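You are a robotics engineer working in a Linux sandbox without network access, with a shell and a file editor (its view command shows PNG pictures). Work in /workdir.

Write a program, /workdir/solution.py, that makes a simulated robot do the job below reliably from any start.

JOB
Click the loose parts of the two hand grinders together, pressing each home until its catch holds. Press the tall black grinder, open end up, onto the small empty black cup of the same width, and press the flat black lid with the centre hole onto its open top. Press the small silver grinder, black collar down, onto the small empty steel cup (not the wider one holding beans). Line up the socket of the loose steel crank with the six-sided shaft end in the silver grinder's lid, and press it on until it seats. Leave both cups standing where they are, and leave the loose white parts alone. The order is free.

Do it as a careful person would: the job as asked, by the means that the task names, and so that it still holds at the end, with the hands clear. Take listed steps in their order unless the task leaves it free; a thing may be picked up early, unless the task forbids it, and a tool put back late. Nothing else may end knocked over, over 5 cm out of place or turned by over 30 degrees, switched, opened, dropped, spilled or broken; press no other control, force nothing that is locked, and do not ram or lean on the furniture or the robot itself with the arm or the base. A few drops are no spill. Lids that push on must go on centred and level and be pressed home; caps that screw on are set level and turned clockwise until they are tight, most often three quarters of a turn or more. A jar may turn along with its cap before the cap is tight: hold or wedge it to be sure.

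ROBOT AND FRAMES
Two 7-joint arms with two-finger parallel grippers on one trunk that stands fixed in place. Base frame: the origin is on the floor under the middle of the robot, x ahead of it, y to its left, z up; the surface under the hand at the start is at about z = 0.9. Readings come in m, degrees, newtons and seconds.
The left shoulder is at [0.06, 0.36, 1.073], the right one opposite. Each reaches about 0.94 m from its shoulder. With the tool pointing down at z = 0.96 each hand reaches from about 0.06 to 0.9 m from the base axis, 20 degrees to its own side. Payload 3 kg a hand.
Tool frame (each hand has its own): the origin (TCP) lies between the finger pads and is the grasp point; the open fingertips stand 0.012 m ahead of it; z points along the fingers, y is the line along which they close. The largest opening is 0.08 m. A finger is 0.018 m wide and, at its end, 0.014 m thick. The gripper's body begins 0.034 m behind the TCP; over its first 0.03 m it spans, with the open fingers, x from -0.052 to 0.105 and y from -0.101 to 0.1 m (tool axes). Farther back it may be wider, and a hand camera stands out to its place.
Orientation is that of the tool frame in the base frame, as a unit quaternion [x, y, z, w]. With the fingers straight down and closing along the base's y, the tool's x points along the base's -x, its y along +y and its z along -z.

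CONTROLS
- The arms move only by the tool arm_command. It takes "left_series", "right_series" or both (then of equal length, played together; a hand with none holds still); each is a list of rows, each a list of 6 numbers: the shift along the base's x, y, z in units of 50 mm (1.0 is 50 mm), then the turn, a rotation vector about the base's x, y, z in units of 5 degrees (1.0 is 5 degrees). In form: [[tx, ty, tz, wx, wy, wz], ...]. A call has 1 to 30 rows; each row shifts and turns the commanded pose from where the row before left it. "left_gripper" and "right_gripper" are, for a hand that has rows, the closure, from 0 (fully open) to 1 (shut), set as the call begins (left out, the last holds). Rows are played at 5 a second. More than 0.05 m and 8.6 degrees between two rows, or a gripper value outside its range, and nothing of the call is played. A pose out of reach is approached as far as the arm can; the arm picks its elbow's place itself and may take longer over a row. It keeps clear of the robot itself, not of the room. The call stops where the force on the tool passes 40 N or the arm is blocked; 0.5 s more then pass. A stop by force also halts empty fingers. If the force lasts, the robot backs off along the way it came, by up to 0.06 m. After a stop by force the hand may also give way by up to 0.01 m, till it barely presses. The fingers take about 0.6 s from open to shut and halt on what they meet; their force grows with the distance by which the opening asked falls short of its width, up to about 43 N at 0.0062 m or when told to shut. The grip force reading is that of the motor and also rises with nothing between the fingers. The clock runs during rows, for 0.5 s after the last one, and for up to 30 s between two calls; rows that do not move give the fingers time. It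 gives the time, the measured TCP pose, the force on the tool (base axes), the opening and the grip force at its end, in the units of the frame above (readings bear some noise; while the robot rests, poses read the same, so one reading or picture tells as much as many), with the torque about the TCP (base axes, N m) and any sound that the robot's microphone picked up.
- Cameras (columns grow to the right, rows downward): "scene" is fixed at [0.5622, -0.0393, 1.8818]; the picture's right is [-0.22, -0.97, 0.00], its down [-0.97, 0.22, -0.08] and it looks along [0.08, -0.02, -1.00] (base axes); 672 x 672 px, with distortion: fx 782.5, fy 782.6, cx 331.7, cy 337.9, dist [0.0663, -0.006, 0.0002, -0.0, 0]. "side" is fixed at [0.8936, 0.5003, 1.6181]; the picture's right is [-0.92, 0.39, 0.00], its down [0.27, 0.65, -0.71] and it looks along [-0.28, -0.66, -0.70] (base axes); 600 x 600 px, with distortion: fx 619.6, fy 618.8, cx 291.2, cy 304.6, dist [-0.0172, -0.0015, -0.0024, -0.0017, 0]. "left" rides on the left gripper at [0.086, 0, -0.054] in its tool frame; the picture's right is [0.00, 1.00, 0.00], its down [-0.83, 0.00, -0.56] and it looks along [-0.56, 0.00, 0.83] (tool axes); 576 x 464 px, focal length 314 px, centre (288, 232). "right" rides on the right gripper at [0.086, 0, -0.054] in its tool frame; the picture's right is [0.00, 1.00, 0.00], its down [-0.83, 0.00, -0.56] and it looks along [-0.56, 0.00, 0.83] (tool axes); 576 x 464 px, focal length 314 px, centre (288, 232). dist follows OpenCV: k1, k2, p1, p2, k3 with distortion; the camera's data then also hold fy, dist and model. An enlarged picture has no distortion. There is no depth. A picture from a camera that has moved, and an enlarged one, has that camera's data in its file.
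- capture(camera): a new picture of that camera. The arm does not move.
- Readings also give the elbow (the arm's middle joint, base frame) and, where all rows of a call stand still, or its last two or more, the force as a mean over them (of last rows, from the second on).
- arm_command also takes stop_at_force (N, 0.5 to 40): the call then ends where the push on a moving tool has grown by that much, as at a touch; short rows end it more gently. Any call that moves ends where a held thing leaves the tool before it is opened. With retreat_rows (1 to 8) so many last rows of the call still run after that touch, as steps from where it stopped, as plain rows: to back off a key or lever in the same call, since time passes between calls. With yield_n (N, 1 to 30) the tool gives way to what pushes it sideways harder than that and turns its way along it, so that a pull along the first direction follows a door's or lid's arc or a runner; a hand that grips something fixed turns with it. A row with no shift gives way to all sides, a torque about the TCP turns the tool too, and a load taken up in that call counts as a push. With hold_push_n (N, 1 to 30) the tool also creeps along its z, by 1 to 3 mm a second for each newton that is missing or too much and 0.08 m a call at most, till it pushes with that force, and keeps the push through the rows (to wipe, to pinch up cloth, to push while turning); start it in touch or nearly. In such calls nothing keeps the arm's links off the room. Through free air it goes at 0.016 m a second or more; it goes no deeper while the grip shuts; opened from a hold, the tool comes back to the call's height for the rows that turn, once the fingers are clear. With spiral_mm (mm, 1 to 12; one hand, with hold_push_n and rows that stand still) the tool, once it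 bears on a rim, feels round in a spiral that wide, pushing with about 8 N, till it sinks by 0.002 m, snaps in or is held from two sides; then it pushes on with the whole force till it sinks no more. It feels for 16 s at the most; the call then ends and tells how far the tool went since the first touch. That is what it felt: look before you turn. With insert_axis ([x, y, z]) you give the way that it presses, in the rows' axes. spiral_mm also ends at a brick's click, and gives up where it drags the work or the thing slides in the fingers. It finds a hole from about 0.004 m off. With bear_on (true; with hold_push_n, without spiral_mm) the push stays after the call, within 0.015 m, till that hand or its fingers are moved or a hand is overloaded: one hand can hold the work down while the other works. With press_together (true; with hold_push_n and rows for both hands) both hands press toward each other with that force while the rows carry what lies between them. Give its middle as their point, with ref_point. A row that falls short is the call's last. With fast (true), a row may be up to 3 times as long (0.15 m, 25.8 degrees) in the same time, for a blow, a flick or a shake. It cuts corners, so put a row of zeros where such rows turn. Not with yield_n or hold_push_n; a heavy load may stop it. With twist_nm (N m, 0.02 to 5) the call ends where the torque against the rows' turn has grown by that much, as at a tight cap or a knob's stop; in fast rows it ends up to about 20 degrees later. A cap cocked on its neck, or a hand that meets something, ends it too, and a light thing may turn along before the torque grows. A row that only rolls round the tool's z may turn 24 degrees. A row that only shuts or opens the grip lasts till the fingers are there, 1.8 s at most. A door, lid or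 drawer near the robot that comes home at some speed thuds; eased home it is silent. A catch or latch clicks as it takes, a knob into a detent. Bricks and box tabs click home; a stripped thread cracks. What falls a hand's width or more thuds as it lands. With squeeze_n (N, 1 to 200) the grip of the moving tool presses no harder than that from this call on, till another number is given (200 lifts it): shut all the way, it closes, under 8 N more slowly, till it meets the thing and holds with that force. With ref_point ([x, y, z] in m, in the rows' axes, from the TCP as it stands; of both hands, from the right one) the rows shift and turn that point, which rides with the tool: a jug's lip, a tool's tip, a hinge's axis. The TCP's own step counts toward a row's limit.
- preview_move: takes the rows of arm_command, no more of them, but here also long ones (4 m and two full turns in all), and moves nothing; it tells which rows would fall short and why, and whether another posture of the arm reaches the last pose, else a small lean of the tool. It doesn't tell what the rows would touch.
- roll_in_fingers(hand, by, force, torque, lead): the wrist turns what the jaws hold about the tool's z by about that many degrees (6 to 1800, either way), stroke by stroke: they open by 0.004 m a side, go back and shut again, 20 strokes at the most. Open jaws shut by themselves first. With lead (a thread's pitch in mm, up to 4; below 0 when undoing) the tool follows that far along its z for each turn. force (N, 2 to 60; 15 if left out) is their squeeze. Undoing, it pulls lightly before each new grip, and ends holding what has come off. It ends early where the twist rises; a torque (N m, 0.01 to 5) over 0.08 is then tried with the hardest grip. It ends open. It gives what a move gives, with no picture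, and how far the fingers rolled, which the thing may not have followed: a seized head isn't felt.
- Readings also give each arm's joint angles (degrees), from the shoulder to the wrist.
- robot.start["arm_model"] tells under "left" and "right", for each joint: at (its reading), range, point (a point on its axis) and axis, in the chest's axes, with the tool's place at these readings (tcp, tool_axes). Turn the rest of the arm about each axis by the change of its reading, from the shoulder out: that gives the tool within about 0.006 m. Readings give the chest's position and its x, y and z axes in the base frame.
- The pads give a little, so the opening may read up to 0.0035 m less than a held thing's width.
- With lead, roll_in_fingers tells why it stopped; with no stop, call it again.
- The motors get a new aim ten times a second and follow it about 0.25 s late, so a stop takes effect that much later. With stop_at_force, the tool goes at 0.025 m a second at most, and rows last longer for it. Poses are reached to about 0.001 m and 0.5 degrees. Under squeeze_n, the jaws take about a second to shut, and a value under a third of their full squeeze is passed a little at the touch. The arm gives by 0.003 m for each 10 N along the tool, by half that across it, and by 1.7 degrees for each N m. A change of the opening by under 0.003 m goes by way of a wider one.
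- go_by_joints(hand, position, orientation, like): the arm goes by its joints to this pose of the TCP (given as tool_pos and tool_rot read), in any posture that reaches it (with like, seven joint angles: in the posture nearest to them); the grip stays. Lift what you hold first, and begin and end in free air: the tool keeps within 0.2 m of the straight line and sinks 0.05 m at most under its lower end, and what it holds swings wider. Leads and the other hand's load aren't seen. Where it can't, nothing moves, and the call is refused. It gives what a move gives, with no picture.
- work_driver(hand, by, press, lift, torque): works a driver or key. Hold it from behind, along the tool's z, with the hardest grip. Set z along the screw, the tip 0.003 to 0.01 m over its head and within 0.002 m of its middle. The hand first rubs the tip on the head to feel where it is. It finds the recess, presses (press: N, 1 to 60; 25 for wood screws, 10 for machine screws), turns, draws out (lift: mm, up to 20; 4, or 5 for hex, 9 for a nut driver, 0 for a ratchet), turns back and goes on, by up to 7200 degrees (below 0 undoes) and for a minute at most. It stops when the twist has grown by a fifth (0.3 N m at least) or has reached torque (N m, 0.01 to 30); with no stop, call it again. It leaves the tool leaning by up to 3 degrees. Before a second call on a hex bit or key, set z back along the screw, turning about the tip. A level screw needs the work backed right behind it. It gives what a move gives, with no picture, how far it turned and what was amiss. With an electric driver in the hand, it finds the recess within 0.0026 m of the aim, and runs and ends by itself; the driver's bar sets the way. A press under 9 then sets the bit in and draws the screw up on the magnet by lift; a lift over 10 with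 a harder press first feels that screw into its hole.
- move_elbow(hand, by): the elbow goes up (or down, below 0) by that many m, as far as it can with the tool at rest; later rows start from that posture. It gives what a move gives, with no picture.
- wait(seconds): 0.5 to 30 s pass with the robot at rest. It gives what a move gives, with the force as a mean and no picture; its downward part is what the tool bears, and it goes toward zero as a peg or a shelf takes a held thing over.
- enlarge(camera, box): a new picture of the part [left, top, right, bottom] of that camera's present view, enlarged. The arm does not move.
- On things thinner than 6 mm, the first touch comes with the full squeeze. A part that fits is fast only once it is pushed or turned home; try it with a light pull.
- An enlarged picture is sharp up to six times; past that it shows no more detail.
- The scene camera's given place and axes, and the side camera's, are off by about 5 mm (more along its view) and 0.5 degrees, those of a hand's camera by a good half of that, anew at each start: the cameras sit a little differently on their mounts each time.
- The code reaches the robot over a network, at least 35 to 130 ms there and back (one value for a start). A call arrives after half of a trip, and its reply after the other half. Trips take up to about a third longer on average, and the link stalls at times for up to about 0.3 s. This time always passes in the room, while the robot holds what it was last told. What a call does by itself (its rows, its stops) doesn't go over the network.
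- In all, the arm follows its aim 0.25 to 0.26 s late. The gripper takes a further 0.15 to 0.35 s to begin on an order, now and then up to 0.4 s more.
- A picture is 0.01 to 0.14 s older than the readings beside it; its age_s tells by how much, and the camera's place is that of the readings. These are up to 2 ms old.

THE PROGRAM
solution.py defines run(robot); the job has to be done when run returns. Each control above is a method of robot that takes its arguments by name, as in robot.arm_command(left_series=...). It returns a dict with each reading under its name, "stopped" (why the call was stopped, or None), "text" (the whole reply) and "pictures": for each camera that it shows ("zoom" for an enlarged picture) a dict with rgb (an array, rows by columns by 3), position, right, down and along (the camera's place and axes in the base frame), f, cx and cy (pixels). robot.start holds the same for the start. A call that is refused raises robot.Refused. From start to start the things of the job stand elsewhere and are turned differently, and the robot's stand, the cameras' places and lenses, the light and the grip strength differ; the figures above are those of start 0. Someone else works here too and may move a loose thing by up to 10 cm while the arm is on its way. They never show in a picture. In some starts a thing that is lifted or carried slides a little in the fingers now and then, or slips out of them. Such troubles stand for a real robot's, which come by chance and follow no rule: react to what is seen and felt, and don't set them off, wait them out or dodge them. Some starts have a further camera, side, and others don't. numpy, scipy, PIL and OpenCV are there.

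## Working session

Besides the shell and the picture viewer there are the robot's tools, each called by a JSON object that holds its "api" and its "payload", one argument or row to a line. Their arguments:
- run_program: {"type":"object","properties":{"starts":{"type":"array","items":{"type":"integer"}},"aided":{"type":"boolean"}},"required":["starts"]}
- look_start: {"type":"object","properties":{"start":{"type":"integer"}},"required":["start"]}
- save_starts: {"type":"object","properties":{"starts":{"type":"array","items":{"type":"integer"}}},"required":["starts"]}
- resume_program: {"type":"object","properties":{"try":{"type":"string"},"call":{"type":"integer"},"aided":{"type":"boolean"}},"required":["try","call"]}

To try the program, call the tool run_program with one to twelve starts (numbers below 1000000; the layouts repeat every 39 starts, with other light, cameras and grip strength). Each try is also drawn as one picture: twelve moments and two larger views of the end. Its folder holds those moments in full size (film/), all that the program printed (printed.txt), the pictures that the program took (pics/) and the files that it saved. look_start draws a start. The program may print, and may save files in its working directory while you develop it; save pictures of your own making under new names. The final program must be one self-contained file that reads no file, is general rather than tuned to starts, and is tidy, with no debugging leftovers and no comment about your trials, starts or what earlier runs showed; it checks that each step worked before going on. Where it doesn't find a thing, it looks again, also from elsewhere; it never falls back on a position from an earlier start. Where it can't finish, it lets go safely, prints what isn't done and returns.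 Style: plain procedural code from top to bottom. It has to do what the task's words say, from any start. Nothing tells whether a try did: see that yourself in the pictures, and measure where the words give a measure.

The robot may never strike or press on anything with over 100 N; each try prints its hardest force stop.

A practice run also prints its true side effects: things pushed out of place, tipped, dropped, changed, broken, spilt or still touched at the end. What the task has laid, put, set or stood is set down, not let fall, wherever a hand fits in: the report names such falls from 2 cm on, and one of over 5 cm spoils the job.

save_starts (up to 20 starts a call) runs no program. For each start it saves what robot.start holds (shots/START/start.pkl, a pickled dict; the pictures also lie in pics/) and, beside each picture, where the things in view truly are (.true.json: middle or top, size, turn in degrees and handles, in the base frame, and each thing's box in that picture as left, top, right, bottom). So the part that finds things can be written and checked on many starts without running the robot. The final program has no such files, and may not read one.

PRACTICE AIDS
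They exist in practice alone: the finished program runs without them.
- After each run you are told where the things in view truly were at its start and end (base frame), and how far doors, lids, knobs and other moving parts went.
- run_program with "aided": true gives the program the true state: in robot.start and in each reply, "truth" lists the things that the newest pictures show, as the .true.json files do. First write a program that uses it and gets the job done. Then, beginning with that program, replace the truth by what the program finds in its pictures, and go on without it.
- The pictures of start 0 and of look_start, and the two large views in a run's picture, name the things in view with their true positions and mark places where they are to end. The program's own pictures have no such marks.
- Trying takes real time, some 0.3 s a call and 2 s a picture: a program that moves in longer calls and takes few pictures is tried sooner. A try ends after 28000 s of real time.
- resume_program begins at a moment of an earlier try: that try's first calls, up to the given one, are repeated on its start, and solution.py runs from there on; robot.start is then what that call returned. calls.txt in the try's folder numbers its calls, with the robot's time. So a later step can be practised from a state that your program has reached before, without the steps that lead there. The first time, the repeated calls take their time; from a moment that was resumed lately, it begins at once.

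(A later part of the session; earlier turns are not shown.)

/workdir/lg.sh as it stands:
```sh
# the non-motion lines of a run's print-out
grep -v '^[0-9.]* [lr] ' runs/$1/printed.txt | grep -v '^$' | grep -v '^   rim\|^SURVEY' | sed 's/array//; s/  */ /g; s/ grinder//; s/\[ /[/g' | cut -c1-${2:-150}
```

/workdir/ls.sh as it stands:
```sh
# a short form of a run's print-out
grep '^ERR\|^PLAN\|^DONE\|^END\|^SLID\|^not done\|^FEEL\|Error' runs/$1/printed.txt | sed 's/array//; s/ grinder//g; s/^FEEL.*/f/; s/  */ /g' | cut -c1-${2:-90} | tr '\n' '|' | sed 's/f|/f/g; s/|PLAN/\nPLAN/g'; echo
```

{"api": "run_program", "payload": {
  "starts": [40,41,42,43,44,45,46,47,48,49,50,51]
}}

```text
start 40: the program ran to its end; ended at 674 s after 280 calls; force stops 0; side effects: none; picture: runs/037_start40/film.png
truly, at the start (base frame, m): tall grinder catch cup middle [0.67, 0.304, 0.926], turned -69.0 degrees; tall coffee grinder middle [0.81, 0.01, 0.973], turned 90.0 degrees; small grinder catch cup middle [0.698, -0.343, 0.926], turned 19.0 degrees; small grinder hex drive middle [0.79, -0.25, 0.998], turned 90.0 degrees; small grinder lid middle [0.79, -0.25, 1.0], turned 90.0 degrees; small coffee grinder middle [0.79, -0.25, 0.961], turned 90.0 degrees; small grinder crank handle middle [0.66, -0.131, 0.902], turned 90.0 degrees; small grinder crank knob middle [0.66, -0.08, 0.923], turned to -0.0 degrees (shut 0.0, open 360.0); plunger middle [0.699, 0.455, 1.023], turned 110.0 degrees
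truly, at the end (base frame, m): tall grinder catch cup middle [0.67, 0.304, 0.926], turned -69.0 degrees; tall coffee grinder middle [0.67, 0.304, 1.002], turned -19.0 degrees; small grinder catch cup middle [0.697, -0.343, 0.926], turned 19.0 degrees; small grinder hex drive middle [0.698, -0.342, 1.027], turned 90.0 degrees; tall grinder lid middle [0.67, 0.304, 1.054], turned 113.0 degrees; small grinder lid middle [0.698, -0.342, 1.03], turned 90.0 degrees; plunger middle [0.699, 0.455, 1.023], turned 110.0 degrees; small coffee grinder middle [0.697, -0.343, 0.99], turned 90.0 degrees; small grinder crank handle middle [0.74, -0.319, 1.037], turned 29.0 degrees; tall grinder adjustment nut middle [0.672, 0.304, 0.933], turned -20.0 degrees; coffee press middle [0.69, 0.48, 0.986], turned 110.0 degrees; small grinder crank knob middle [0.781, -0.297, 1.067], turned to 0.0 degrees (shut 0.0, open 360.0)
truly, parts that move: small grinder crank knob turns from 0 (shut) to 360 (open) degrees: -0 at the start, -0 to -0 on the way, 0 at the end; tall grinder shaft turns from 0 (shut) to 360 (open) degrees: -0 at the start, -0 to -0 on the way, -0 at the end; kitchen scale tare button slides from 0 (shut) to 2 (open) mm: -0 at the start, -0 to -0 on the way, -0 at the end

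start 41: the program ran to its end; ended at 467 s after 235 calls; force stops 0; side effects: none; picture: runs/037_start41/film.png
truly, at the start (base frame, m): tall grinder catch cup middle [0.894, 0.157, 0.926], turned -88.0 degrees; tall coffee grinder middle [0.76, 0.06, 0.973], turned 90.0 degrees; small grinder catch cup middle [0.881, -0.245, 0.926], turned -164.0 degrees; small grinder hex drive middle [0.74, -0.2, 0.998], turned 90.0 degrees; small grinder lid middle [0.74, -0.2, 1.0], turned 90.0 degrees; small coffee grinder middle [0.74, -0.2, 0.961], turned 90.0 degrees; small grinder crank knob middle [0.61, -0.03, 0.923], turned to -0.0 degrees (shut 0.0, open 360.0); small grinder crank handle middle [0.61, -0.081, 0.902], turned 90.0 degrees; tall grinder shaft middle [0.76, 0.06, 0.957], turned to -0.0 degrees (shut 0.0, open 360.0); plunger middle [0.649, 0.505, 1.023], turned 110.0 degrees; tall grinder lid middle [0.72, 0.33, 0.906], turned 90.0 degrees; glass succulent planter middle [0.64, -0.51, 0.942], turned 90.0 degrees; coffee press middle [0.64, 0.53, 0.986], turned 110.0 degrees
truly, at the end (base frame, m): tall grinder catch cup middle [0.894, 0.158, 0.926], turned -88.0 degrees; tall coffee grinder middle [0.894, 0.158, 1.002], turned 102.0 degrees; small grinder catch cup middle [0.882, -0.245, 0.926], turned -164.0 degrees; small grinder hex drive middle [0.882, -0.245, 1.027], turned 90.0 degrees; plunger middle [0.649, 0.505, 1.023], turned 110.0 degrees; coffee press middle [0.64, 0.53, 0.986], turned 110.0 degrees; glass succulent planter middle [0.64, -0.51, 0.942], turned 90.0 degrees
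truly, parts that move: small grinder crank knob turns from 0 (shut) to 360 (open) degrees: -0 at the start, -0 to -0 on the way, 0 at the end; tall grinder shaft turns from 0 (shut) to 360 (open) degrees: -0 at the start, -0 to -0 on the way, 0 at the end; kitchen scale tare button slides from 0 (shut) to 2 (open) mm: -0 at the start, -0 to -0 on the way, -0 at the end; tall grinder burr spring slides from 0 (shut) to 2 (open) mm: 0 at the start, 0 to 0 on the way, 0 at the end

start 42: the program ran to its end; ended at 454 s after 212 calls; force stops 0; side effects: none; picture: runs/037_start42/film.png
truly, at the start (base frame, m): tall grinder catch cup middle [0.786, 0.103, 0.926], turned 44.0 degrees; tall coffee grinder middle [0.76, 0.01, 0.973], turned 90.0 degrees; small grinder catch cup middle [0.694, -0.333, 0.926], turned 87.0 degrees; small grinder hex drive middle [0.74, -0.25, 0.998], turned 90.0 degrees; small grinder crank knob middle [0.61, -0.08, 0.923], turned to -0.0 degrees (shut 0.0, open 360.0); small grinder lid middle [0.74, -0.25, 1.0], turned 90.0 degrees; tall grinder shaft middle [0.76, 0.01, 0.957], turned to -0.0 degrees (shut 0.0, open 360.0); tall grinder ring burr middle [0.76, 0.01, 0.918], turned 90.0 degrees; tall grinder cone burr middle [0.76, 0.01, 0.918], turned 90.0 degrees; tall grinder lid middle [0.72, 0.28, 0.906], turned 90.0 degrees; small coffee grinder middle [0.74, -0.25, 0.961], turned 90.0 degrees; small grinder crank handle middle [0.61, -0.131, 0.902], turned 90.0 degrees; plunger middle [0.649, 0.455, 1.023], turned 110.0 degrees; coffee press middle [0.64, 0.48, 0.986], turned 110.0 degrees; glass succulent planter middle [0.64, -0.56, 0.942], turned 90.0 degrees
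truly, at the end (base frame, m): tall grinder catch cup middle [0.785, 0.103, 0.926], turned 44.0 degrees; tall coffee grinder middle [0.785, 0.103, 1.002], turned 90.0 degrees; small grinder catch cup middle [0.694, -0.333, 0.926], turned 87.0 degrees; small grinder hex drive middle [0.695, -0.333, 1.027], turned 78.0 degrees; plunger middle [0.649, 0.455, 1.023], turned 110.0 degrees; small grinder lid middle [0.695, -0.333, 1.03], turned 78.0 degrees; coffee press middle [0.64, 0.48, 0.986], turned 110.0 degrees; small coffee grinder middle [0.695, -0.333, 0.99], turned 78.0 degrees; small grinder crank handle middle [0.741, -0.319, 1.037], turned 17.0 degrees; small grinder crank knob middle [0.786, -0.305, 1.067], turned to 0.1 degrees (shut 0.0, open 360.0)
truly, parts that move: small grinder crank knob turns from 0 (shut) to 360 (open) degrees: -0 at the start, -0 to 0.2 on the way, 0.1 at the end; tall grinder shaft turns from 0 (shut) to 360 (open) degrees: -0 at the start, -0 to -0 on the way, 0 at the end; tall grinder burr spring slides from 0 (shut) to 2 (open) mm: 0 at the start, 0 to 0 on the way, 0 at the end

start 43: the program ran to its end; ended at 649 s after 346 calls; force stops 0; side effects: none; picture: runs/037_start43/film.png
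truly, at the start (base frame, m): tall grinder catch cup middle [0.758, 0.186, 0.926], turned 44.0 degrees; tall coffee grinder middle [0.76, 0.01, 0.973], turned 90.0 degrees; small grinder catch cup middle [0.891, -0.283, 0.926], turned -32.0 degrees; small grinder hex drive middle [0.74, -0.25, 0.998], turned 90.0 degrees; plunger middle [0.649, 0.455, 1.023], turned 110.0 degrees; small grinder lid middle [0.74, -0.25, 1.0], turned 90.0 degrees; small grinder crank handle middle [0.61, -0.131, 0.902], turned 90.0 degrees; small grinder crank knob middle [0.61, -0.08, 0.923], turned to -0.0 degrees (shut 0.0, open 360.0); tall grinder lid middle [0.72, 0.28, 0.906], turned 90.0 degrees; coffee press middle [0.64, 0.48, 0.986], turned 110.0 degrees; small coffee grinder middle [0.74, -0.25, 0.961], turned 90.0 degrees; tall grinder shaft middle [0.76, 0.01, 0.957], turned to -0.0 degrees (shut 0.0, open 360.0); glass succulent planter middle [0.64, -0.56, 0.942], turned 90.0 degrees
truly, at the end (base frame, m): tall grinder catch cup middle [0.758, 0.186, 0.926], turned 44.0 degrees; tall coffee grinder middle [0.758, 0.186, 1.002], turned 114.0 degrees; small grinder catch cup middle [0.89, -0.283, 0.926], turned -32.0 degrees; small grinder hex drive middle [0.891, -0.283, 1.027], turned 78.0 degrees; plunger middle [0.649, 0.455, 1.023], turned 110.0 degrees; coffee press middle [0.64, 0.48, 0.986], turned 110.0 degrees
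truly, parts that move: small grinder crank knob turns from 0 (shut) to 360 (open) degrees: -0 at the start, -0 to -0 on the way, -0 at the end; tall grinder shaft turns from 0 (shut) to 360 (open) degrees: -0 at the start, -0 to -0 on the way, -0 at the end; kitchen scale tare button slides from 0 (shut) to 2 (open) mm: -0 at the start, -0 to -0 on the way, -0 at the end

start 44: the program ran to its end; ended at 901 s after 482 calls; force stops 0; side effects: none; picture: runs/037_start44/film.png
truly, at the start (base frame, m): tall grinder catch cup middle [0.805, 0.278, 0.926], turned -154.0 degrees; tall coffee grinder middle [0.76, 0.06, 0.973], turned 90.0 degrees; small grinder catch cup middle [0.81, -0.278, 0.926], turned 0.0 degrees; small grinder hex drive middle [0.74, -0.2, 0.998], turned 90.0 degrees; small grinder lid middle [0.74, -0.2, 1.0], turned 90.0 degrees; plunger middle [0.649, 0.505, 1.023], turned 110.0 degrees; small coffee grinder middle [0.74, -0.2, 0.961], turned 90.0 degrees; tall grinder lid middle [0.72, 0.33, 0.906], turned 90.0 degrees; tall grinder shaft middle [0.76, 0.06, 0.957], turned to -0.0 degrees (shut 0.0, open 360.0); small grinder crank handle middle [0.61, -0.081, 0.902], turned 90.0 degrees; coffee press middle [0.64, 0.53, 0.986], turned 110.0 degrees; small grinder crank knob middle [0.61, -0.03, 0.923], turned to -0.0 degrees (shut 0.0, open 360.0); tall grinder ring burr middle [0.76, 0.06, 0.918], turned 90.0 degrees; tall grinder cone burr middle [0.76, 0.06, 0.918], turned 90.0 degrees; glass succulent planter middle [0.64, -0.51, 0.942], turned 90.0 degrees
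truly, at the end (base frame, m): tall grinder catch cup middle [0.805, 0.278, 0.926], turned -155.0 degrees; tall coffee grinder middle [0.805, 0.278, 1.002], turned 102.0 degrees; small grinder catch cup middle [0.81, -0.278, 0.926], turned 0.0 degrees; small grinder hex drive middle [0.81, -0.278, 1.027], turned 90.0 degrees; plunger middle [0.649, 0.505, 1.023], turned 110.0 degrees; coffee press middle [0.64, 0.53, 0.986], turned 110.0 degrees; glass succulent planter middle [0.64, -0.51, 0.942], turned 90.0 degrees
truly, parts that move: tall grinder shaft turns from 0 (shut) to 360 (open) degrees: -0 at the start, -0 to -0 on the way, 0 at the end; small grinder crank knob turns from 0 (shut) to 360 (open) degrees: -0 at the start, -0 to 0.2 on the way, 0.2 at the end; kitchen scale tare button slides from 0 (shut) to 2 (open) mm: -0 at the start, -0 to -0 on the way, -0 at the end; tall grinder burr spring slides from 0 (shut) to 2 (open) mm: 0 at the start, 0 to 0 on the way, 0 at the end; small grinder shaft turns from 0 (shut) to 360 (open) degrees: -0 at the start, -0 to -0 on the way, -0 at the end

start 45: the program ran to its end; ended at 459 s after 223 calls; force stops 0; side effects: none; picture: runs/037_start45/film.png
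truly, at the start (base frame, m): tall grinder catch cup middle [0.678, 0.114, 0.926], turned 131.0 degrees; tall coffee grinder middle [0.71, 0.01, 0.973], turned 90.0 degrees; small grinder catch cup middle [0.614, -0.041, 0.926], turned -116.0 degrees; small grinder hex drive middle [0.69, -0.25, 0.998], turned 90.0 degrees; small grinder lid middle [0.69, -0.25, 1.0], turned 90.0 degrees; small coffee grinder middle [0.69, -0.25, 0.961], turned 90.0 degrees; plunger middle [0.599, 0.455, 1.023], turned 110.0 degrees; small grinder crank handle middle [0.56, -0.131, 0.902], turned 90.0 degrees; tall grinder shaft middle [0.71, 0.01, 0.957], turned to -0.0 degrees (shut 0.0, open 360.0); glass succulent planter middle [0.59, -0.56, 0.942], turned 90.0 degrees; tall grinder lid middle [0.67, 0.28, 0.906], turned 90.0 degrees; small grinder crank knob middle [0.56, -0.08, 0.923], turned to -0.0 degrees (shut 0.0, open 360.0); tall grinder ring burr middle [0.71, 0.01, 0.918], turned 90.0 degrees; tall grinder cone burr middle [0.71, 0.01, 0.918], turned 90.0 degrees; coffee press middle [0.59, 0.48, 0.986], turned 110.0 degrees; small grinder click washer middle [0.825, -0.142, 0.902], turned 105.0 degrees
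truly, at the end (base frame, m): tall grinder catch cup middle [0.678, 0.114, 0.926], turned 131.0 degrees; tall coffee grinder middle [0.678, 0.114, 1.002], turned 90.0 degrees; small grinder catch cup middle [0.614, -0.041, 0.926], turned -116.0 degrees; small grinder hex drive middle [0.614, -0.041, 1.027], turned 102.0 degrees; plunger middle [0.599, 0.455, 1.023], turned 110.0 degrees; coffee press middle [0.59, 0.48, 0.986], turned 110.0 degrees; tall grinder lid middle [0.678, 0.114, 1.054], turned -125.0 degrees; glass succulent planter middle [0.59, -0.56, 0.942], turned 90.0 degrees
truly, parts that move: tall grinder shaft turns from 0 (shut) to 360 (open) degrees: -0 at the start, -0 to -0 on the way, -0 at the end; small grinder crank knob turns from 0 (shut) to 360 (open) degrees: -0 at the start, -0 to -0 on the way, -0 at the end; kitchen scale tare button slides from 0 (shut) to 2 (open) mm: -0 at the start, -0 to -0 on the way, -0 at the end; tall grinder burr spring slides from 0 (shut) to 2 (open) mm: 0 at the start, 0 to 0 on the way, 0 at the end; small grinder shaft turns from 0 (shut) to 360 (open) degrees: -0 at the start, -0 to -0 on the way, -0 at the end

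start 46: the program ran to its end; ended at 517 s after 264 calls; force stops 0; side effects: none; picture: runs/037_start46/film.png
truly, at the start (base frame, m): tall grinder catch cup middle [0.733, 0.101, 0.926], turned -56.0 degrees; tall coffee grinder middle [0.81, 0.01, 0.973], turned 90.0 degrees; small grinder catch cup middle [0.67, -0.317, 0.926], turned -87.0 degrees; small grinder hex drive middle [0.79, -0.25, 0.998], turned 90.0 degrees; tall grinder shaft middle [0.81, 0.01, 0.957], turned to -0.0 degrees (shut 0.0, open 360.0); small grinder crank knob middle [0.66, -0.08, 0.923], turned to -0.0 degrees (shut 0.0, open 360.0); tall grinder ring burr middle [0.81, 0.01, 0.918], turned 90.0 degrees; tall grinder cone burr middle [0.81, 0.01, 0.918], turned 90.0 degrees; plunger middle [0.699, 0.455, 1.023], turned 110.0 degrees; tall grinder lid middle [0.77, 0.28, 0.906], turned 90.0 degrees; small grinder lid middle [0.79, -0.25, 1.0], turned 90.0 degrees; small grinder crank handle middle [0.66, -0.131, 0.902], turned 90.0 degrees; small coffee grinder middle [0.79, -0.25, 0.961], turned 90.0 degrees; coffee press middle [0.69, 0.48, 0.986], turned 110.0 degrees
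truly, at the end (base frame, m): tall grinder catch cup middle [0.733, 0.1, 0.926], turned -57.0 degrees; tall coffee grinder middle [0.733, 0.1, 1.002], turned 90.0 degrees; small grinder catch cup middle [0.671, -0.317, 0.926], turned -88.0 degrees; small grinder hex drive middle [0.671, -0.317, 1.027], turned 77.0 degrees; small grinder lid middle [0.671, -0.317, 1.03], turned 78.0 degrees; plunger middle [0.699, 0.455, 1.023], turned 110.0 degrees; small coffee grinder middle [0.671, -0.317, 0.99], turned 78.0 degrees; small grinder crank handle middle [0.717, -0.303, 1.037], turned 16.0 degrees; small grinder crank knob middle [0.762, -0.29, 1.067], turned to -0.1 degrees (shut 0.0, open 360.0); coffee press middle [0.69, 0.48, 0.986], turned 110.0 degrees
truly, parts that move: tall grinder shaft turns from 0 (shut) to 360 (open) degrees: -0 at the start, -0 to -0 on the way, -0 at the end; small grinder crank knob turns from 0 (shut) to 360 (open) degrees: -0 at the start, -0.1 to -0 on the way, -0.1 at the end; kitchen scale tare button slides from 0 (shut) to 2 (open) mm: -0 at the start, -0 to -0 on the way, -0 at the end; small grinder shaft turns from 0 (shut) to 360 (open) degrees: -0 at the start, -0 to -0 on the way, -0 at the end

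start 47: the program ran to its end; ended at 478 s after 237 calls; force stops 0; side effects: none; picture: runs/037_start47/film.png
truly, at the start (base frame, m): tall grinder catch cup middle [0.782, 0.175, 0.926], turned -112.0 degrees; tall coffee grinder middle [0.71, -0.04, 0.973], turned 90.0 degrees; small grinder catch cup middle [0.79, -0.255, 0.926], turned 18.0 degrees; small grinder hex drive middle [0.69, -0.3, 0.998], turned 90.0 degrees; small grinder lid middle [0.69, -0.3, 1.0], turned 90.0 degrees; small coffee grinder middle [0.69, -0.3, 0.961], turned 90.0 degrees; small grinder crank handle middle [0.56, -0.181, 0.902], turned 90.0 degrees; plunger middle [0.599, 0.405, 1.023], turned 110.0 degrees; small grinder crank knob middle [0.56, -0.13, 0.923], turned to -0.0 degrees (shut 0.0, open 360.0); glass succulent planter middle [0.59, -0.61, 0.942], turned 90.0 degrees; tall grinder lid middle [0.67, 0.23, 0.906], turned 90.0 degrees; tall grinder shaft middle [0.71, -0.04, 0.957], turned to -0.0 degrees (shut 0.0, open 360.0); coffee press middle [0.59, 0.43, 0.986], turned 110.0 degrees; small grinder click washer middle [0.825, -0.192, 0.902], turned 105.0 degrees; small grinder adjustment nut middle [0.855, -0.212, 0.903], turned 130.0 degrees; small grinder ring burr middle [0.843, -0.146, 0.907], turned -12.0 degrees
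truly, at the end (base frame, m): tall grinder catch cup middle [0.782, 0.175, 0.926], turned -112.0 degrees; tall coffee grinder middle [0.782, 0.175, 1.002], turned 114.0 degrees; small grinder catch cup middle [0.79, -0.255, 0.926], turned 18.0 degrees; small grinder hex drive middle [0.79, -0.256, 1.027], turned 87.0 degrees; plunger middle [0.599, 0.405, 1.023], turned 110.0 degrees; coffee press middle [0.59, 0.43, 0.986], turned 110.0 degrees
truly, parts that move: small grinder crank knob turns from 0 (shut) to 360 (open) degrees: -0 at the start, -0 to -0 on the way, -0 at the end; tall grinder shaft turns from 0 (shut) to 360 (open) degrees: -0 at the start, -0 to -0 on the way, -0 at the end; kitchen scale tare button slides from 0 (shut) to 2 (open) mm: -0 at the start, -0 to -0 on the way, -0 at the end; tall grinder burr spring slides from 0 (shut) to 2 (open) mm: 0 at the start, 0 to 0 on the way, 0 at the end

start 48: the program ran to its end; ended at 466 s after 223 calls; force stops 0; side effects: none; picture: runs/037_start48/film.png
truly, at the start (base frame, m): tall grinder catch cup middle [0.735, 0.065, 0.926], turned 114.0 degrees; tall coffee grinder middle [0.76, -0.04, 0.973], turned 90.0 degrees; small grinder catch cup middle [0.684, -0.055, 0.926], turned -141.0 degrees; small grinder hex drive middle [0.74, -0.3, 0.998], turned 90.0 degrees; plunger middle [0.649, 0.405, 1.023], turned 110.0 degrees; small grinder lid middle [0.74, -0.3, 1.0], turned 90.0 degrees; small grinder crank handle middle [0.61, -0.181, 0.902], turned 90.0 degrees; small coffee grinder middle [0.74, -0.3, 0.961], turned 90.0 degrees; tall grinder lid middle [0.72, 0.23, 0.906], turned 90.0 degrees; small grinder crank knob middle [0.61, -0.13, 0.923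], turned to -0.0 degrees (shut 0.0, open 360.0); coffee press middle [0.64, 0.43, 0.986], turned 110.0 degrees; tall grinder shaft middle [0.76, -0.04, 0.957], turned to -0.0 degrees (shut 0.0, open 360.0); tall grinder ring burr middle [0.76, -0.04, 0.918], turned 90.0 degrees; tall grinder cone burr middle [0.76, -0.04, 0.918], turned 90.0 degrees; glass succulent planter middle [0.64, -0.61, 0.942], turned 90.0 degrees
truly, at the end (base frame, m): tall grinder catch cup middle [0.734, 0.065, 0.926], turned 113.0 degrees; tall coffee grinder middle [0.734, 0.065, 1.002], turned 102.0 degrees; small grinder catch cup middle [0.684, -0.055, 0.926], turned -141.0 degrees; small grinder hex drive middle [0.684, -0.055, 1.027], turned 114.0 degrees; plunger middle [0.649, 0.405, 1.023], turned 110.0 degrees; coffee press middle [0.64, 0.43, 0.986], turned 110.0 degrees
truly, parts that move: small grinder crank knob turns from 0 (shut) to 360 (open) degrees: -0 at the start, -0 to 0.1 on the way, 0.1 at the end; tall grinder shaft turns from 0 (shut) to 360 (open) degrees: -0 at the start, -0 to -0 on the way, 0 at the end; tall grinder burr spring slides from 0 (shut) to 2 (open) mm: 0 at the start, 0 to 0 on the way, 0 at the end

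start 49: the program ran to its end; ended at 563 s after 254 calls; force stops 0; side effects: none; picture: runs/037_start49/film.png
truly, at the start (base frame, m): tall grinder catch cup middle [0.687, 0.12, 0.926], turned -19.0 degrees; tall coffee grinder middle [0.81, 0.01, 0.973], turned 90.0 degrees; small grinder catch cup middle [0.706, -0.3, 0.926], turned -77.0 degrees; small grinder hex drive middle [0.79, -0.25, 0.998], turned 90.0 degrees; plunger middle [0.699, 0.455, 1.023], turned 110.0 degrees; tall grinder lid middle [0.77, 0.28, 0.906], turned 90.0 degrees; tall grinder shaft middle [0.81, 0.01, 0.957], turned to -0.0 degrees (shut 0.0, open 360.0); small grinder crank knob middle [0.66, -0.08, 0.923], turned to -0.0 degrees (shut 0.0, open 360.0); coffee press middle [0.69, 0.48, 0.986], turned 110.0 degrees; small grinder crank handle middle [0.66, -0.131, 0.902], turned 90.0 degrees; small grinder lid middle [0.79, -0.25, 1.0], turned 90.0 degrees; small coffee grinder middle [0.79, -0.25, 0.961], turned 90.0 degrees
truly, at the end (base frame, m): tall grinder catch cup middle [0.7, 0.07, 0.926], turned -17.0 degrees; tall coffee grinder middle [0.7, 0.07, 1.002], turned 90.0 degrees; small grinder catch cup middle [0.706, -0.299, 0.926], turned -78.0 degrees; small grinder hex drive middle [0.706, -0.299, 1.027], turned 78.0 degrees; plunger middle [0.699, 0.455, 1.023], turned 110.0 degrees; small grinder lid middle [0.706, -0.299, 1.03], turned 78.0 degrees; small coffee grinder middle [0.706, -0.299, 0.99], turned 78.0 degrees; small grinder crank handle middle [0.753, -0.285, 1.037], turned 18.0 degrees; coffee press middle [0.69, 0.48, 0.986], turned 110.0 degrees
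truly, parts that move: tall grinder shaft turns from 0 (shut) to 360 (open) degrees: -0 at the start, -0 to -0 on the way, -0 at the end; small grinder crank knob turns from 0 (shut) to 360 (open) degrees: -0 at the start, -0 to 0.2 on the way, 0.1 at the end

start 50: the program ran to its end; ended at 485 s after 239 calls; force stops 0; side effects: none; picture: runs/037_start50/film.png
truly, at the start (base frame, m): tall grinder catch cup middle [0.884, 0.183, 0.926], turned -16.0 degrees; tall coffee grinder middle [0.76, -0.04, 0.973], turned 90.0 degrees; small grinder catch cup middle [0.615, -0.284, 0.926], turned -78.0 degrees; small grinder hex drive middle [0.74, -0.3, 0.998], turned 90.0 degrees; small grinder lid middle [0.74, -0.3, 1.0], turned 90.0 degrees; small coffee grinder middle [0.74, -0.3, 0.961], turned 90.0 degrees; small grinder crank handle middle [0.61, -0.181, 0.902], turned 90.0 degrees; small grinder crank knob middle [0.61, -0.13, 0.923], turned to -0.0 degrees (shut 0.0, open 360.0); plunger middle [0.649, 0.405, 1.023], turned 110.0 degrees; glass succulent planter middle [0.64, -0.61, 0.942], turned 90.0 degrees; tall grinder lid middle [0.72, 0.23, 0.906], turned 90.0 degrees; tall grinder shaft middle [0.76, -0.04, 0.957], turned to -0.0 degrees (shut 0.0, open 360.0); coffee press middle [0.64, 0.43, 0.986], turned 110.0 degrees
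truly, at the end (base frame, m): tall grinder catch cup middle [0.884, 0.182, 0.926], turned -16.0 degrees; tall coffee grinder middle [0.884, 0.182, 1.002], turned 138.0 degrees; small grinder catch cup middle [0.615, -0.284, 0.926], turned -78.0 degrees; small grinder hex drive middle [0.615, -0.284, 1.027], turned 102.0 degrees; small grinder lid middle [0.615, -0.284, 1.03], turned 102.0 degrees; plunger middle [0.649, 0.405, 1.023], turned 110.0 degrees; small grinder crank handle middle [0.661, -0.299, 1.037], turned -18.0 degrees; small coffee grinder middle [0.615, -0.284, 0.99], turned 102.0 degrees; small grinder crank knob middle [0.706, -0.313, 1.067], turned to 0.2 degrees (shut 0.0, open 360.0); coffee press middle [0.64, 0.43, 0.986], turned 110.0 degrees
truly, parts that move: small grinder crank knob turns from 0 (shut) to 360 (open) degrees: -0 at the start, -0 to 0.2 on the way, 0.2 at the end; tall grinder shaft turns from 0 (shut) to 360 (open) degrees: -0 at the start, -0 to -0 on the way, -0 at the end; kitchen scale tare button slides from 0 (shut) to 2 (open) mm: -0 at the start, -0 to -0 on the way, -0 at the end; tall grinder burr spring slides from 0 (shut) to 2 (open) mm: 0 at the start, 0 to 0 on the way, 0 at the end

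start 51: the program ran to its end; ended at 487 s after 238 calls; force stops 0; side effects: none; picture: runs/037_start51/film.png
truly, at the start (base frame, m): tall grinder catch cup middle [0.654, 0.177, 0.926], turned -7.0 degrees; tall coffee grinder middle [0.71, 0.01, 0.973], turned 90.0 degrees; small grinder catch cup middle [0.795, -0.253, 0.926], turned 58.0 degrees; small grinder hex drive middle [0.69, -0.25, 0.998], turned 90.0 degrees; small grinder lid middle [0.69, -0.25, 1.0], turned 90.0 degrees; small coffee grinder middle [0.69, -0.25, 0.961], turned 90.0 degrees; tall grinder shaft middle [0.71, 0.01, 0.957], turned to -0.0 degrees (shut 0.0, open 360.0); small grinder crank handle middle [0.56, -0.131, 0.902], turned 90.0 degrees; tall grinder lid middle [0.67, 0.28, 0.906], turned 90.0 degrees; tall grinder ring burr middle [0.71, 0.01, 0.918], turned 90.0 degrees; tall grinder cone burr middle [0.71, 0.01, 0.918], turned 90.0 degrees; small grinder crank knob middle [0.56, -0.08, 0.923], turned to -0.0 degrees (shut 0.0, open 360.0); plunger middle [0.599, 0.455, 1.023], turned 110.0 degrees; coffee press middle [0.59, 0.48, 0.986], turned 110.0 degrees; glass succulent planter middle [0.59, -0.56, 0.942], turned 90.0 degrees; small grinder click washer middle [0.825, -0.142, 0.902], turned 105.0 degrees
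truly, at the end (base frame, m): tall grinder catch cup middle [0.654, 0.177, 0.926], turned -7.0 degrees; tall coffee grinder middle [0.654, 0.177, 1.002], turned 100.0 degrees; small grinder catch cup middle [0.795, -0.253, 0.926], turned 58.0 degrees; small grinder hex drive middle [0.795, -0.253, 1.027], turned 73.0 degrees; plunger middle [0.599, 0.455, 1.023], turned 110.0 degrees; coffee press middle [0.59, 0.48, 0.986], turned 110.0 degrees; tall grinder lid middle [0.654, 0.177, 1.054], turned 126.0 degrees; glass succulent planter middle [0.59, -0.56, 0.942], turned 90.0 degrees
truly, parts that move: tall grinder shaft turns from 0 (shut) to 360 (open) degrees: -0 at the start, -0 to -0 on the way, -0 at the end; small grinder crank knob turns from 0 (shut) to 360 (open) degrees: -0 at the start, -0.1 to -0 on the way, -0.1 at the end; kitchen scale tare button slides from 0 (shut) to 2 (open) mm: -0 at the start, -0 to -0 on the way, -0 at the end; small grinder shaft turns from 0 (shut) to 360 (open) degrees: -0 at the start, -0 to -0 on the way, 0 at the end
```

```bash
cd /workdir; tail -5 runs/036_start19/printed.txt | cut -c1-200; for s in 40 41 42 43 44 45 46 47 48 49 50 51; do echo "== $s"; sh ls.sh 037_start$s | sed 's/PLAN //; s/ None//'| tr '\n' ' '; echo; done
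```

```text
not done: the black grinder is not on the black cup
not done: the crank is not on the silver grinder
not done: the lid is not on the black grinder
not done: the silver grinder is not on the steel cup
END {'crank', 'lid', 'silver grinder', 'black grinder'} 20 0                                                                                                                                            
== 40
black left 30 13 70|ERR the black cannot be brought to its seat in this grip black left -105 15 142 (([0.72, 0.14]), 'right') silver right 5 3 79|fDONE silver black left 60 28 76|SLID|fDONE black lid left -35 45 48|SLID|fDONE lid crank right 0 3 3|fDONE crank|END set() 1 4 | 
== 41
black left 35 19 81|fDONE black lid left -30 33 62|SLID|fDONE lid silver right 30 13 29|fffDONE silver crank right 35 17 17|SLID|ffffDONE crank|END set() 0 4 | 
== 42
black left 15 7 26|ffDONE black silver right 0 0 19|ffDONE silver lid left -25 17 19|fDONE lid crank right 0 2 2|fffDONE crank|END set() 0 4 | 
== 43
lid left -25 52 142 (([0.66, 0.1 ]),)|SLID black left 15 6 40|fDONE black lid left 5 2 33|fffffSLID|fffffffffffffffDONE lid silver right 35 14 31|SLID|ffDONE silver crank right 35 16 16|fDONE crank|END set() 0 4 | 
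== 44
black left 10 4 49|ffDONE black lid left -35 33 46|fDONE lid silver right 10 4 12|SLID|fffDONE silver crank right 15 8 8|SLID|ffffffffffffffffffffSLID|fffffERR the crank did not go home crank right 15 8 8|ffDONE crank|END set() 1 4 | 
== 45
black left 5 2 24|ffffDONE black lid left -25 15 20|SLID|ffDONE lid silver right 0 3 5|fDONE silver crank right 0 3 3|fDONE crank|END set() 0 4 | 
== 46
black left 30 12 33|fffffDONE black lid left -20 14 21|fDONE lid silver right 5 2 7|ffDONE silver crank right -5 4 4|ffDONE crank|END set() 0 4 | 
== 47
black left 10 18 49|ffffDONE black lid left -30 23 32|fDONE lid silver right 5 2 9|ffDONE silver crank right 10 6 6|fDONE crank|END set() 0 4 | 
== 48
black right 20 10 29|SLID|fffDONE black silver right 0 0 19|ffDONE silver lid left -25 16 21|fDONE lid crank right 0 5 5|ffDONE crank|END set() 0 4 | 
== 49
black left 30 12 30|ERR the black cup is not where it was seen black left 30 13 31|ffDONE black lid left 15 10 18|fDONE lid silver right 5 3 9|fDONE silver crank right -5 6 6|SLID|fDONE crank|END set() 1 4 | 
== 50
crank right 0 27 205 (([ 0.66, -0.14]),)|SLID black left 35 70 108|fDONE black lid left -30 38 38|fDONE lid silver right 0 0 1|fDONE silver crank right 0 0 0|fDONE crank|END set() 0 4 | 
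== 51
lid left -30 50 112 (([0.6 , 0.06]),)|SLID black left 5 2 12|SLID|fDONE black lid left 0 1 10|fDONE lid silver right 5 2 9|ffDONE silver crank right 10 6 6|SLID|ffDONE crank|END set() 0 4 | 
```

```bash
cd /workdir; grep ERR runs/036_start19/printed.txt | sort | uniq -c; sh lg.sh 037_start43 120 | sed -n '/^PLAN lid left 5/,/DONE lid/p'; sh lg.sh 037_start44 120 | sed -n '/^PLAN crank/,/DONE crank/p'; sh lg.sh 037_start43 | grep cal; sh lg.sh 037_start44 | grep cal
```

```text
     20 ERR no such camera
PLAN lid left 5 2 33 None
 top black [758.02 185.88 1052.09 23.66] 0.189
 top lid [660.41 99.33 912.45 23.31] 0.157
 again lid 45 [-0.63 0.28 0. ] 0.0 0.72 0.26
 grip lid 46 tip [-0.9 -0.13 -0.01] turn [-0. 0.1 -0.1] 0.62 0.2 []
 grip lid 47 tip [-0.07 0.03 0.01] turn [0.1 0.2 0. ] 0.64 0.63 []
 again black 48 [-0.14 0.15 0. ] 0.0 0.58 0.48
FEEL lid [-0. -0. 0.] [0.2 -0.4 2.4]
FEEL lid [-0.1 0.2 0. ] [-0.2 0.2 4.4]
FEEL lid [0.4 0.3 0. ] [0.4 0. 2.9]
FEEL lid [-0.6 -0.3 0. ] [-0.6 -0.9 5.2]
FEEL lid [-0.6 0.1 0. ] [-0.2 0.1 3.6]
 grip lid 49 tip [-0.94 0.05 -1.76] turn [0.2 5.4 -0. ] 0.59 0.09 []
SLID
 grip lid 50 tip [-0. 0.02 0.01] turn [0.1 0. 0. ] 0.62 0.61 []
 again black 51 [-0.03 0.01 0. ] 0.0 0.64 0.64
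FEEL lid [0.3 0.8 0. ] [0.4 0.9 3.3]
FEEL lid [-0.9 0.2 0. ] [-0.8 -0.4 3.7]
FEEL lid [1. -0. 0.] [1.8 -0. 3.3]
FEEL lid [-0.7 0.7 0. ] [-0.9 0.8 3.7]
FEEL lid [0.9 -0. 0. ] [0.9 -0.1 3.4]
 grip lid 52 tip [0.05 0.02 0.01] turn [0.2 -0.1 0. ] 0.62 0.6 []
 again black 53 [-0.02 0.12 0. ] 0.0 0.65 0.62
FEEL lid [0.4 -1. 0. ] [0.9 -1.2 3.6]
FEEL lid [0.1 -1. 0. ] [0.4 -1.6 3.9]
FEEL lid [-0.2 1. 0. ] [-0.4 0.5 3.5]
FEEL lid [0.9 0.7 0. ] [0.7 0.4 3.4]
FEEL lid [-0. -0.8 0. ] [-0.2 -1.4 4. ]
 grip lid 54 tip [0.09 0.02 -0.02] turn [0.2 -0.1 0. ] 0.62 0.61 []
 again black 55 [0.35 -0.19 0. ] 0.0 0.58 0.35
FEEL lid [-1.3 -0. 0. ] [-1.3 0.1 3.6]
FEEL lid [-0.2 1.4 0. ] [-0.1 1.4 3.3]
FEEL lid [0.2 -0.7 0. ] [0.1 -1.4 3.7]
FEEL lid [1.2 1. 0. ] [1.3 1.4 3.5]
FEEL lid [0.2 -0.6 0. ] [0. -0.9 -0.1]
PRESS 8 [758.4 184.1 1067.3] 1
LEFT lid [0.7 -1.9 -1.2]
PRESS 12 [761.1 183.7 1073.9] 1
HOME lid [1.2 -1.8 0.4] True
DONE lid
PLAN crank right 15 8 8 None
 top silver [810.62 -278.27 1035.99 23.21] 0.077
 shaft -29.5 0.82 []
 lying crank 54 [610.08 -128.23 915.39] (np.float64(90.3), [-0.2, 0.0, 1.0]) 0.7 [0.7 0.69 0.69]
 again crank 56 [0.03 0.01 0. ] 0.0 0.71 0.7
 grip crank 57 tip [-0.04 0.05 -0.59] turn [-0. 0.1 -0.1] 0.68 0.27 []
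 grip crank 58 tip [-1.12 0.04 -0.17] turn [0.1 2.3 -0.1] 0.68 0.25 []
SLID
 again silver 59 [-0.32 -0.18 0. ] 0.0 0.54 0.42
FEEL crank [-0. -0. 0.] [-0.6 0. 8.7]
FEEL crank [0.2 -0. 0. ] [0.6 0.3 8.7]
FEEL crank [0.1 -0.2 0. ] [0.7 -0.1 8.8]
FEEL crank [-0.1 -0.2 0. ] [-0.1 -0.3 8.9]
FEEL crank [-0.1 0.6 0. ] [-0.5 1.2 10.7]
 grip crank 60 tip [-0.32 0.01 0.09] turn [0. 0.3 -0. ] 0.69 0.68 []
 again silver 61 [-1.28 -0.62 0. ] 0.0 0.48 0.16
 top silver [810.46 -278.42 1035.62 23.25] 0.242
 shaft -29.0 0.63 []
 grip crank 64 tip [-0.18 0.01 0.09] turn [0.1 0. -0. ] 0.69 0.67 []
FEEL crank [-0.1 0.5 0. ] [0. 0.7 9.1]
FEEL crank [0.1 -0.7 0. ] [-0.6 -1.7 11.1]
FEEL crank [0.1 -0.7 0. ] [-0.7 -0.7 11. ]
FEEL crank [0.3 -0.7 0. ] [1. -0.8 10.8]
FEEL crank [0.2 -0.7 0. ] [0.7 -0.8 11. ]
 grip crank 65 tip [-0.49 0.01 0.16] turn [0.1 0.8 0. ] 0.7 0.66 []
 again silver 66 [-0.51 -0.24 0. ] 0.0 0.5 0.31
FEEL crank [-0.1 -0.1 0. ] [-0.6 -0.2 10.8]
FEEL crank [0.1 -0.7 0. ] [0.3 -0.4 8.8]
FEEL crank [-1. 0.5 0. ] [-0.9 0.9 10.7]
FEEL crank [0.7 1. 0. ] [0.4 1.1 8.9]
FEEL crank [-0. -1.2 0. ] [-0.3 -0.8 10.9]
 grip crank 67 tip [-0.51 0.01 0.16] turn [0.1 0.9 0. ] 0.7 0.64 []
 again silver 68 [-0.43 -0.36 0. ] 0.0 0.53 0.3
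FEEL crank [1.3 0.4 0. ] [1. 0.5 8.7]
FEEL crank [-1.4 -0. 0. ] [-1. 0.7 10.9]
FEEL crank [-1.5 -0.3 0. ] [-1.9 -0.2 10.8]
FEEL crank [-0.1 0.4 0. ] [-0.4 0.7 9.1]
FEEL crank [0.2 -1.4 0. ] [0.8 -1.9 11.3]
 grip crank 69 tip [-0.44 -0.01 0.11] turn [0. 1.2 0. ] 0.7 0.62 []
 again silver 70 [-1.27 -0.47 0. ] 0.0 0.48 0.17
 top silver [810.26 -278.32 1035.79 23.23] 0.102
 shaft 29.8 0.79 []
 grip crank 73 tip [-0.54 0.01 0.17] turn [0. 1.3 -0. ] 0.68 0.6 []
SLID
FEEL crank [1.6 -0.1 0. ] [2.3 -0.1 11.1]
FEEL crank [0.1 -1.3 0. ] [0. -1.9 11.1]
FEEL crank [1.4 -0.1 0. ] [2.1 -0.3 11.3]
FEEL crank [-1.3 -0.8 0. ] [-1.7 -0.1 11.3]
FEEL crank [1.3 1.1 0. ] [1.4 1. 11.1]
 grip crank 74 tip [-0.3 -0.03 0.1 ] turn [0. 0.1 0.1] 0.7 0.67 []
ERR the crank did not go home
 found lid [0.804 0.28 1.061] 0.35 0.57
 found silver [0.812 -0.278 1.036] 0.46 1.33
 lying crank 85 [631.24 -229.6 915.51] (np.float64(12.2), [-0.2, 0.0, 1.0]) 0.7 [0.7 0.69 0.69 0.33 0.26 0.26 0.25]
PLAN crank right 15 8 8 None
 top silver [809.88 -278.46 1036.06 23.19] 0.13
 shaft 30.4 0.61 []
 lying crank 89 [631.5 -229.48 915.51] (np.float64(12.4), [-0.2, 0.0, 1.0]) 0.62 [0.62 0.61 0.61]
 again crank 91 [-0.38 0.08 0. ] 0.2 0.69 0.51
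 grip crank 92 tip [-0.3 0. -0.41] turn [0. -0. -0.1] 0.75 0.29 []
 grip crank 93 tip [0.37 0. -0.16] turn [-0. -0.1 -0.1] 0.7 0.69 []
 again silver 94 [-0.21 -0.26 0. ] 0.0 0.52 0.42
FEEL crank [-0. -0. 0.] [-0.2 0.5 10.9]
FEEL crank [0.1 -0.2 0. ] [0.2 -0.5 2.8]
PRESS 8 [814.8 -276.5 1050.4] 0
LEFT crank [0.9 -0.4 2.9]
PRESS 12 [813.1 -277.6 1053.3] 1
HOME crank [0.9 -0.5 0.3] True
DONE crank
 cal right silver [740.12 -249.78 1005.76 23.33 -1.04 0.76 0.76 6.55 1.31 4.01] 0.38
 cal left black cup [757.92 186.28 951.97 23.68 0.9 -1.05 -1.01 0.24 -5.91 -1.68] 0.321
 cal right silver [740.05 -200.11 1006.57 23.17 1.82 -1.63 1.38 1.43 -1.58 -1.22] 0.294
 cal left black cup [804.93 278.03 952.23 23.61 5.88 -0.21 -2.2 1.46 0.11 -1.43] 0.331
```

```bash
cd /workdir; awk '/^PLAN crank/{p++} p==1' runs/037_start44/printed.txt | awk '/again silver/{q=1} q' | head -62 | sed "s/{'hold_push_n.*/HOLD/; s/ T .* g / g /; s/  */ /g" | cut -c1-130
```

```text
 again silver grinder 59 [-0.32 -0.18 0. ] 0.0 0.54 0.42
446.5 r 0.8152 -0.2759 1.062 [ 30.7 -0.1 -17.2] F 0.4 -0.2 0.1 g 0.0125 e [ 0.7 0.1 -0.6] 
447.9 r 0.8148 -0.2766 1.0627 [ 30.6 -0.2 -17.1] F 0.3 0.4 -0.8 g 0.0125 e [ 0.3 -0.7 0.1] 
449.3 r 0.8149 -0.2764 1.0631 [ 30.8 -0.1 -17.2] F -0.6 -0.2 -0.6 g 0.0125 e [ 0.4 -0.5 0.5] 
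450.6 r 0.8144 -0.276 1.0625 [ 30.8 -0.1 -17.2] F 0.5 -0.3 0.0 g 0.0125 e [-0.1 -0.1 -0.1] 
452.4 r 0.814 -0.2759 1.0567 [ 30.7 -0.2 -17.2] F 0.3 -0.5 3.3 g 0.0125 e [-0.5 0.1 -5.8] HOLD
454.2 r 0.8139 -0.2759 1.0568 [ 30.7 -0.1 -17.2] F -0.3 0.4 2.6 g 0.0125 e [-0.1 0. 0.1] HOLD
FEEL crank [-0. -0. 0.] [-0.6 0. 8.7]
455.3 r 0.8138 -0.2759 1.0588 [ 30.8 -0.1 -17.2] F -0.1 -0.6 -0.7 g 0.0125 e [-0.1 0. -1. ] 
456.5 r 0.8151 -0.2758 1.0586 [ 30.8 -0.1 -17.2] F 0.2 0.3 -0.5 g 0.0125 e [ 0.4 0.2 -1.5] 
458.3 r 0.8151 -0.2756 1.0568 [ 30.8 -0.1 -17.2] F 0.0 -0.4 2.0 g 0.0125 e [ 0.2 0.3 -2.7] HOLD
FEEL crank [ 0.2 -0. 0. ] [0.6 0.3 8.7]
459.4 r 0.8148 -0.2757 1.0576 [ 30.8 -0.1 -17.2] F 0.2 0.1 -0.4 g 0.0125 e [-0.3 -0.1 -2.2] 
460.6 r 0.8142 -0.2766 1.0599 [ 30.8 -0.1 -17.2] F -0.2 0.3 -0.3 g 0.0125 e [-0.4 -0.4 -0.2] 
462.0 r 0.815 -0.2771 1.0603 [ 30.8 -0.1 -17.2] F 0.0 -0.3 -0.2 g 0.0125 e [ 0.4 -1. 0.2] 
463.4 r 0.8149 -0.2768 1.06 [ 30.8 -0.1 -17.2] F -0.7 -0.1 -0.1 g 0.0125 e [ 0.3 -0.7 -0.1] 
464.7 r 0.8149 -0.2769 1.06 [ 30.8 -0.1 -17.2] F -0.4 0.7 -0.4 g 0.0125 e [ 0.3 -0.8 -0.1] 
466.1 r 0.8136 -0.2764 1.06 [ 30.8 -0.1 -17.2] F -0.2 0.3 -0.9 g 0.0125 e [-1. -0.3 -0.1] 
467.5 r 0.8145 -0.2752 1.0601 [ 30.7 -0.1 -17.2] F -0.4 -0.2 -0.6 g 0.0125 e [-0.1 0.9 0. ] 
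468.8 r 0.8144 -0.275 1.0598 [ 30.8 -0.1 -17.2] F 0.4 0.3 -0.4 g 0.0125 e [-0.2 1.2 -0.3] 
470.2 r 0.8152 -0.2759 1.0601 [ 30.8 -0.1 -17.2] F 0.1 -0.7 0.0 g 0.0125 e [0.6 0.2 0. ] 
472.0 r 0.8152 -0.276 1.0569 [ 30.7 -0.1 -17.2] F -0.3 -0.7 2.7 g 0.0125 e [ 0.3 0. -3.2] HOLD
FEEL crank [ 0.1 -0.2 0. ] [ 0.7 -0.1 8.8]
473.2 r 0.8162 -0.2763 1.0576 [ 30.7 -0. -17. ] F -0.9 0.5 -1.2 g 0.0125 e [ 1. -0.3 -2.3] 
474.3 r 0.8146 -0.2766 1.0585 [ 30.8 -0.1 -17.1] F -0.4 -0.4 -0.5 g 0.0125 e [ 0.2 -0.4 -1.6] 
475.7 r 0.8142 -0.2763 1.0599 [ 30.8 -0.1 -17.1] F 0.4 0.0 -0.3 g 0.0125 e [-0.3 -0.2 -0.2] 
477.5 r 0.8144 -0.2762 1.057 [ 30.7 -0.1 -17.2] F -0.1 -0.3 3.4 g 0.0125 e [ 0. -0. -3.] HOLD
FEEL crank [-0.1 -0.2 0. ] [-0.1 -0.3 8.9]
478.7 r 0.8145 -0.2757 1.0587 [ 30.8 -0.1 -17.1] F 0.0 -0.3 -0.1 g 0.0125 e [ 0.1 0.5 -1.3] 
479.8 r 0.8143 -0.2742 1.0585 [ 30.8 -0.1 -17.1] F 0.5 -0.1 -0.6 g 0.0125 e [-0.1 1.2 -1.6] 
481.2 r 0.8146 -0.2758 1.0602 [ 30.8 -0.1 -17.1] F 0.0 0.1 -0.9 g 0.0125 e [ 0.1 -0.5 0.1] 
482.6 r 0.8134 -0.2757 1.06 [ 30.8 -0.1 -17.1] F -0.4 0.2 -0.4 g 0.0125 e [-1.1 -0.4 -0.1] 
483.9 r 0.8149 -0.2752 1.0595 [ 30.7 -0.1 -17.2] F 1.3 -0.7 -1.5 g 0.0125 e [ 0.4 0.1 -0.6] 
485.3 r 0.8149 -0.2754 1.06 [ 30.8 -0.1 -17.1] F -0.4 -0.6 -0.6 g 0.0125 e [ 0.5 -0. -0.1] 
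486.7 r 0.8143 -0.2767 1.0599 [ 30.8 -0.1 -17.1] F -0.1 -0.8 -0.5 g 0.0125 e [-0.2 -1.4 -0.2] 
488.1 r 0.8151 -0.2756 1.0607 [ 30.8 -0.1 -17.1] F -0.6 0.2 -1.5 g 0.0125 e [ 0.6 -0.3 0.6] 
489.4 r 0.8142 -0.2746 1.061 [ 30.8 -0.1 -17.1] F 0.2 -0.4 -0.9 g 0.0125 e [-0.3 0.7 0.9] 
491.2 r 0.814 -0.2747 1.0588 [ 30.8 -0.1 -17.2] F 0.0 0.1 3.1 g 0.0125 e [-0.4 0.3 -1.6] HOLD
FEEL crank [-0.1 0.6 0. ] [-0.5 1.2 10.7]
492.4 r 0.8138 -0.2749 1.0608 [ 30.8 -0.1 -17.1] F 0.0 -0.2 -0.5 g 0.0125 e [-0.2 -0.2 -1. ] 
493.9 r 0.8145 -0.2742 1.0849 [ 30.8 -0.1 -17.1] F -0.1 1.4 -1.4 g 0.0125 e [ 0.6 0.6 -1.5] 
495.9 r 0.8139 -0.2757 1.088 [ 30.8 -0.1 -17.1] F 0.2 -0.1 -0.5 g 0.0125 e [-0.6 0.3 -0.6] 
 grip crank 60 tip [-0.32 0.01 0.09] turn [ 0. 0.3 -0. ] 0.69 0.68 []
 again silver grinder 61 [-1.28 -0.62 0. ] 0.0 0.48 0.16
501.4 r 0.801 -0.2449 1.1151 [106. -0.1 30.1] F 0.2 0.1 -0.7 g 0.0125 e [ 0.3 -0.7 -0.2] 
 rim 62 [ 810.39 -278.25 23.22] 1.0
505.9 r 0.8035 -0.2833 1.122 [26.3 0.1 -0.2] F 0.3 0.9 0.5 g 0.0125 e [ 0.9 -1.1 -0.4] 
 rim 63 [ 810.3 -278.8 23.13] 0.92
 top silver grinder [ 810.46 -278.42 1035.62 23.25] 0.242
 shaft -29.0 0.63 []
509.1 r 0.8148 -0.2762 1.0895 [ 31. -0.1 -17.2] F 1.0 -0.6 -0.3 g 0.0125 e [ 0.5 -0.1 1.1] 
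 grip crank 64 tip [-0.18 0.01 0.09] turn [ 0.1 0. -0. ] 0.69 0.67 []
511.4 r 0.8145 -0.2755 1.0631 [ 30.9 -0.1 -17.3] F -0.7 -0.1 -1.0 g 0.0125 e [0.3 0.1 0.7] 
513.2 r 0.8145 -0.2753 1.0571 [ 30.9 -0.1 -17.3] F -0.9 0.3 1.8 g 0.0125 e [ 0.2 0.2 -5.6] HOLD
514.9 r 0.8144 -0.2754 1.057 [ 31. -0.1 -17.2] F 0.0 -0.7 2.1 g 0.0125 e [-0.1 -0.1 -0.1] HOLD
FEEL crank [-0.1 0.5 0. ] [0. 0.7 9.1]
516.1 r 0.8146 -0.2746 1.0582 [ 31. -0.1 -17.2] F 1.2 -0.1 -0.2 g 0.0125 e [ 0.2 0.8 -1.8] 
517.3 r 0.8145 -0.2763 1.059 [ 31. -0.1 -17.2] F -0.1 -0.4 -0.5 g 0.0125 e [ 0.1 0.5 -0.9] 
518.7 r 0.8159 -0.2765 1.0595 [ 31. -0.1 -17.2] F -0.4 0.0 0.0 g 0.0125 e [ 1.4 0.3 -0.4] 
520.0 r 0.8142 -0.277 1.0594 [ 31. -0.1 -17.2] F 0.2 -1.0 -0.8 g 0.0125 e [-0.3 -0.2 -0.5] 
521.8 r 0.8137 -0.2778 1.059 [ 30.9 -0.1 -17.3] F -0.7 -0.1 1.6 g 0.0125 e [-0.7 -0.9 -0.7] HOLD
FEEL crank [ 0.1 -0.7 0. ] [-0.6 -1.7 11.1]
```

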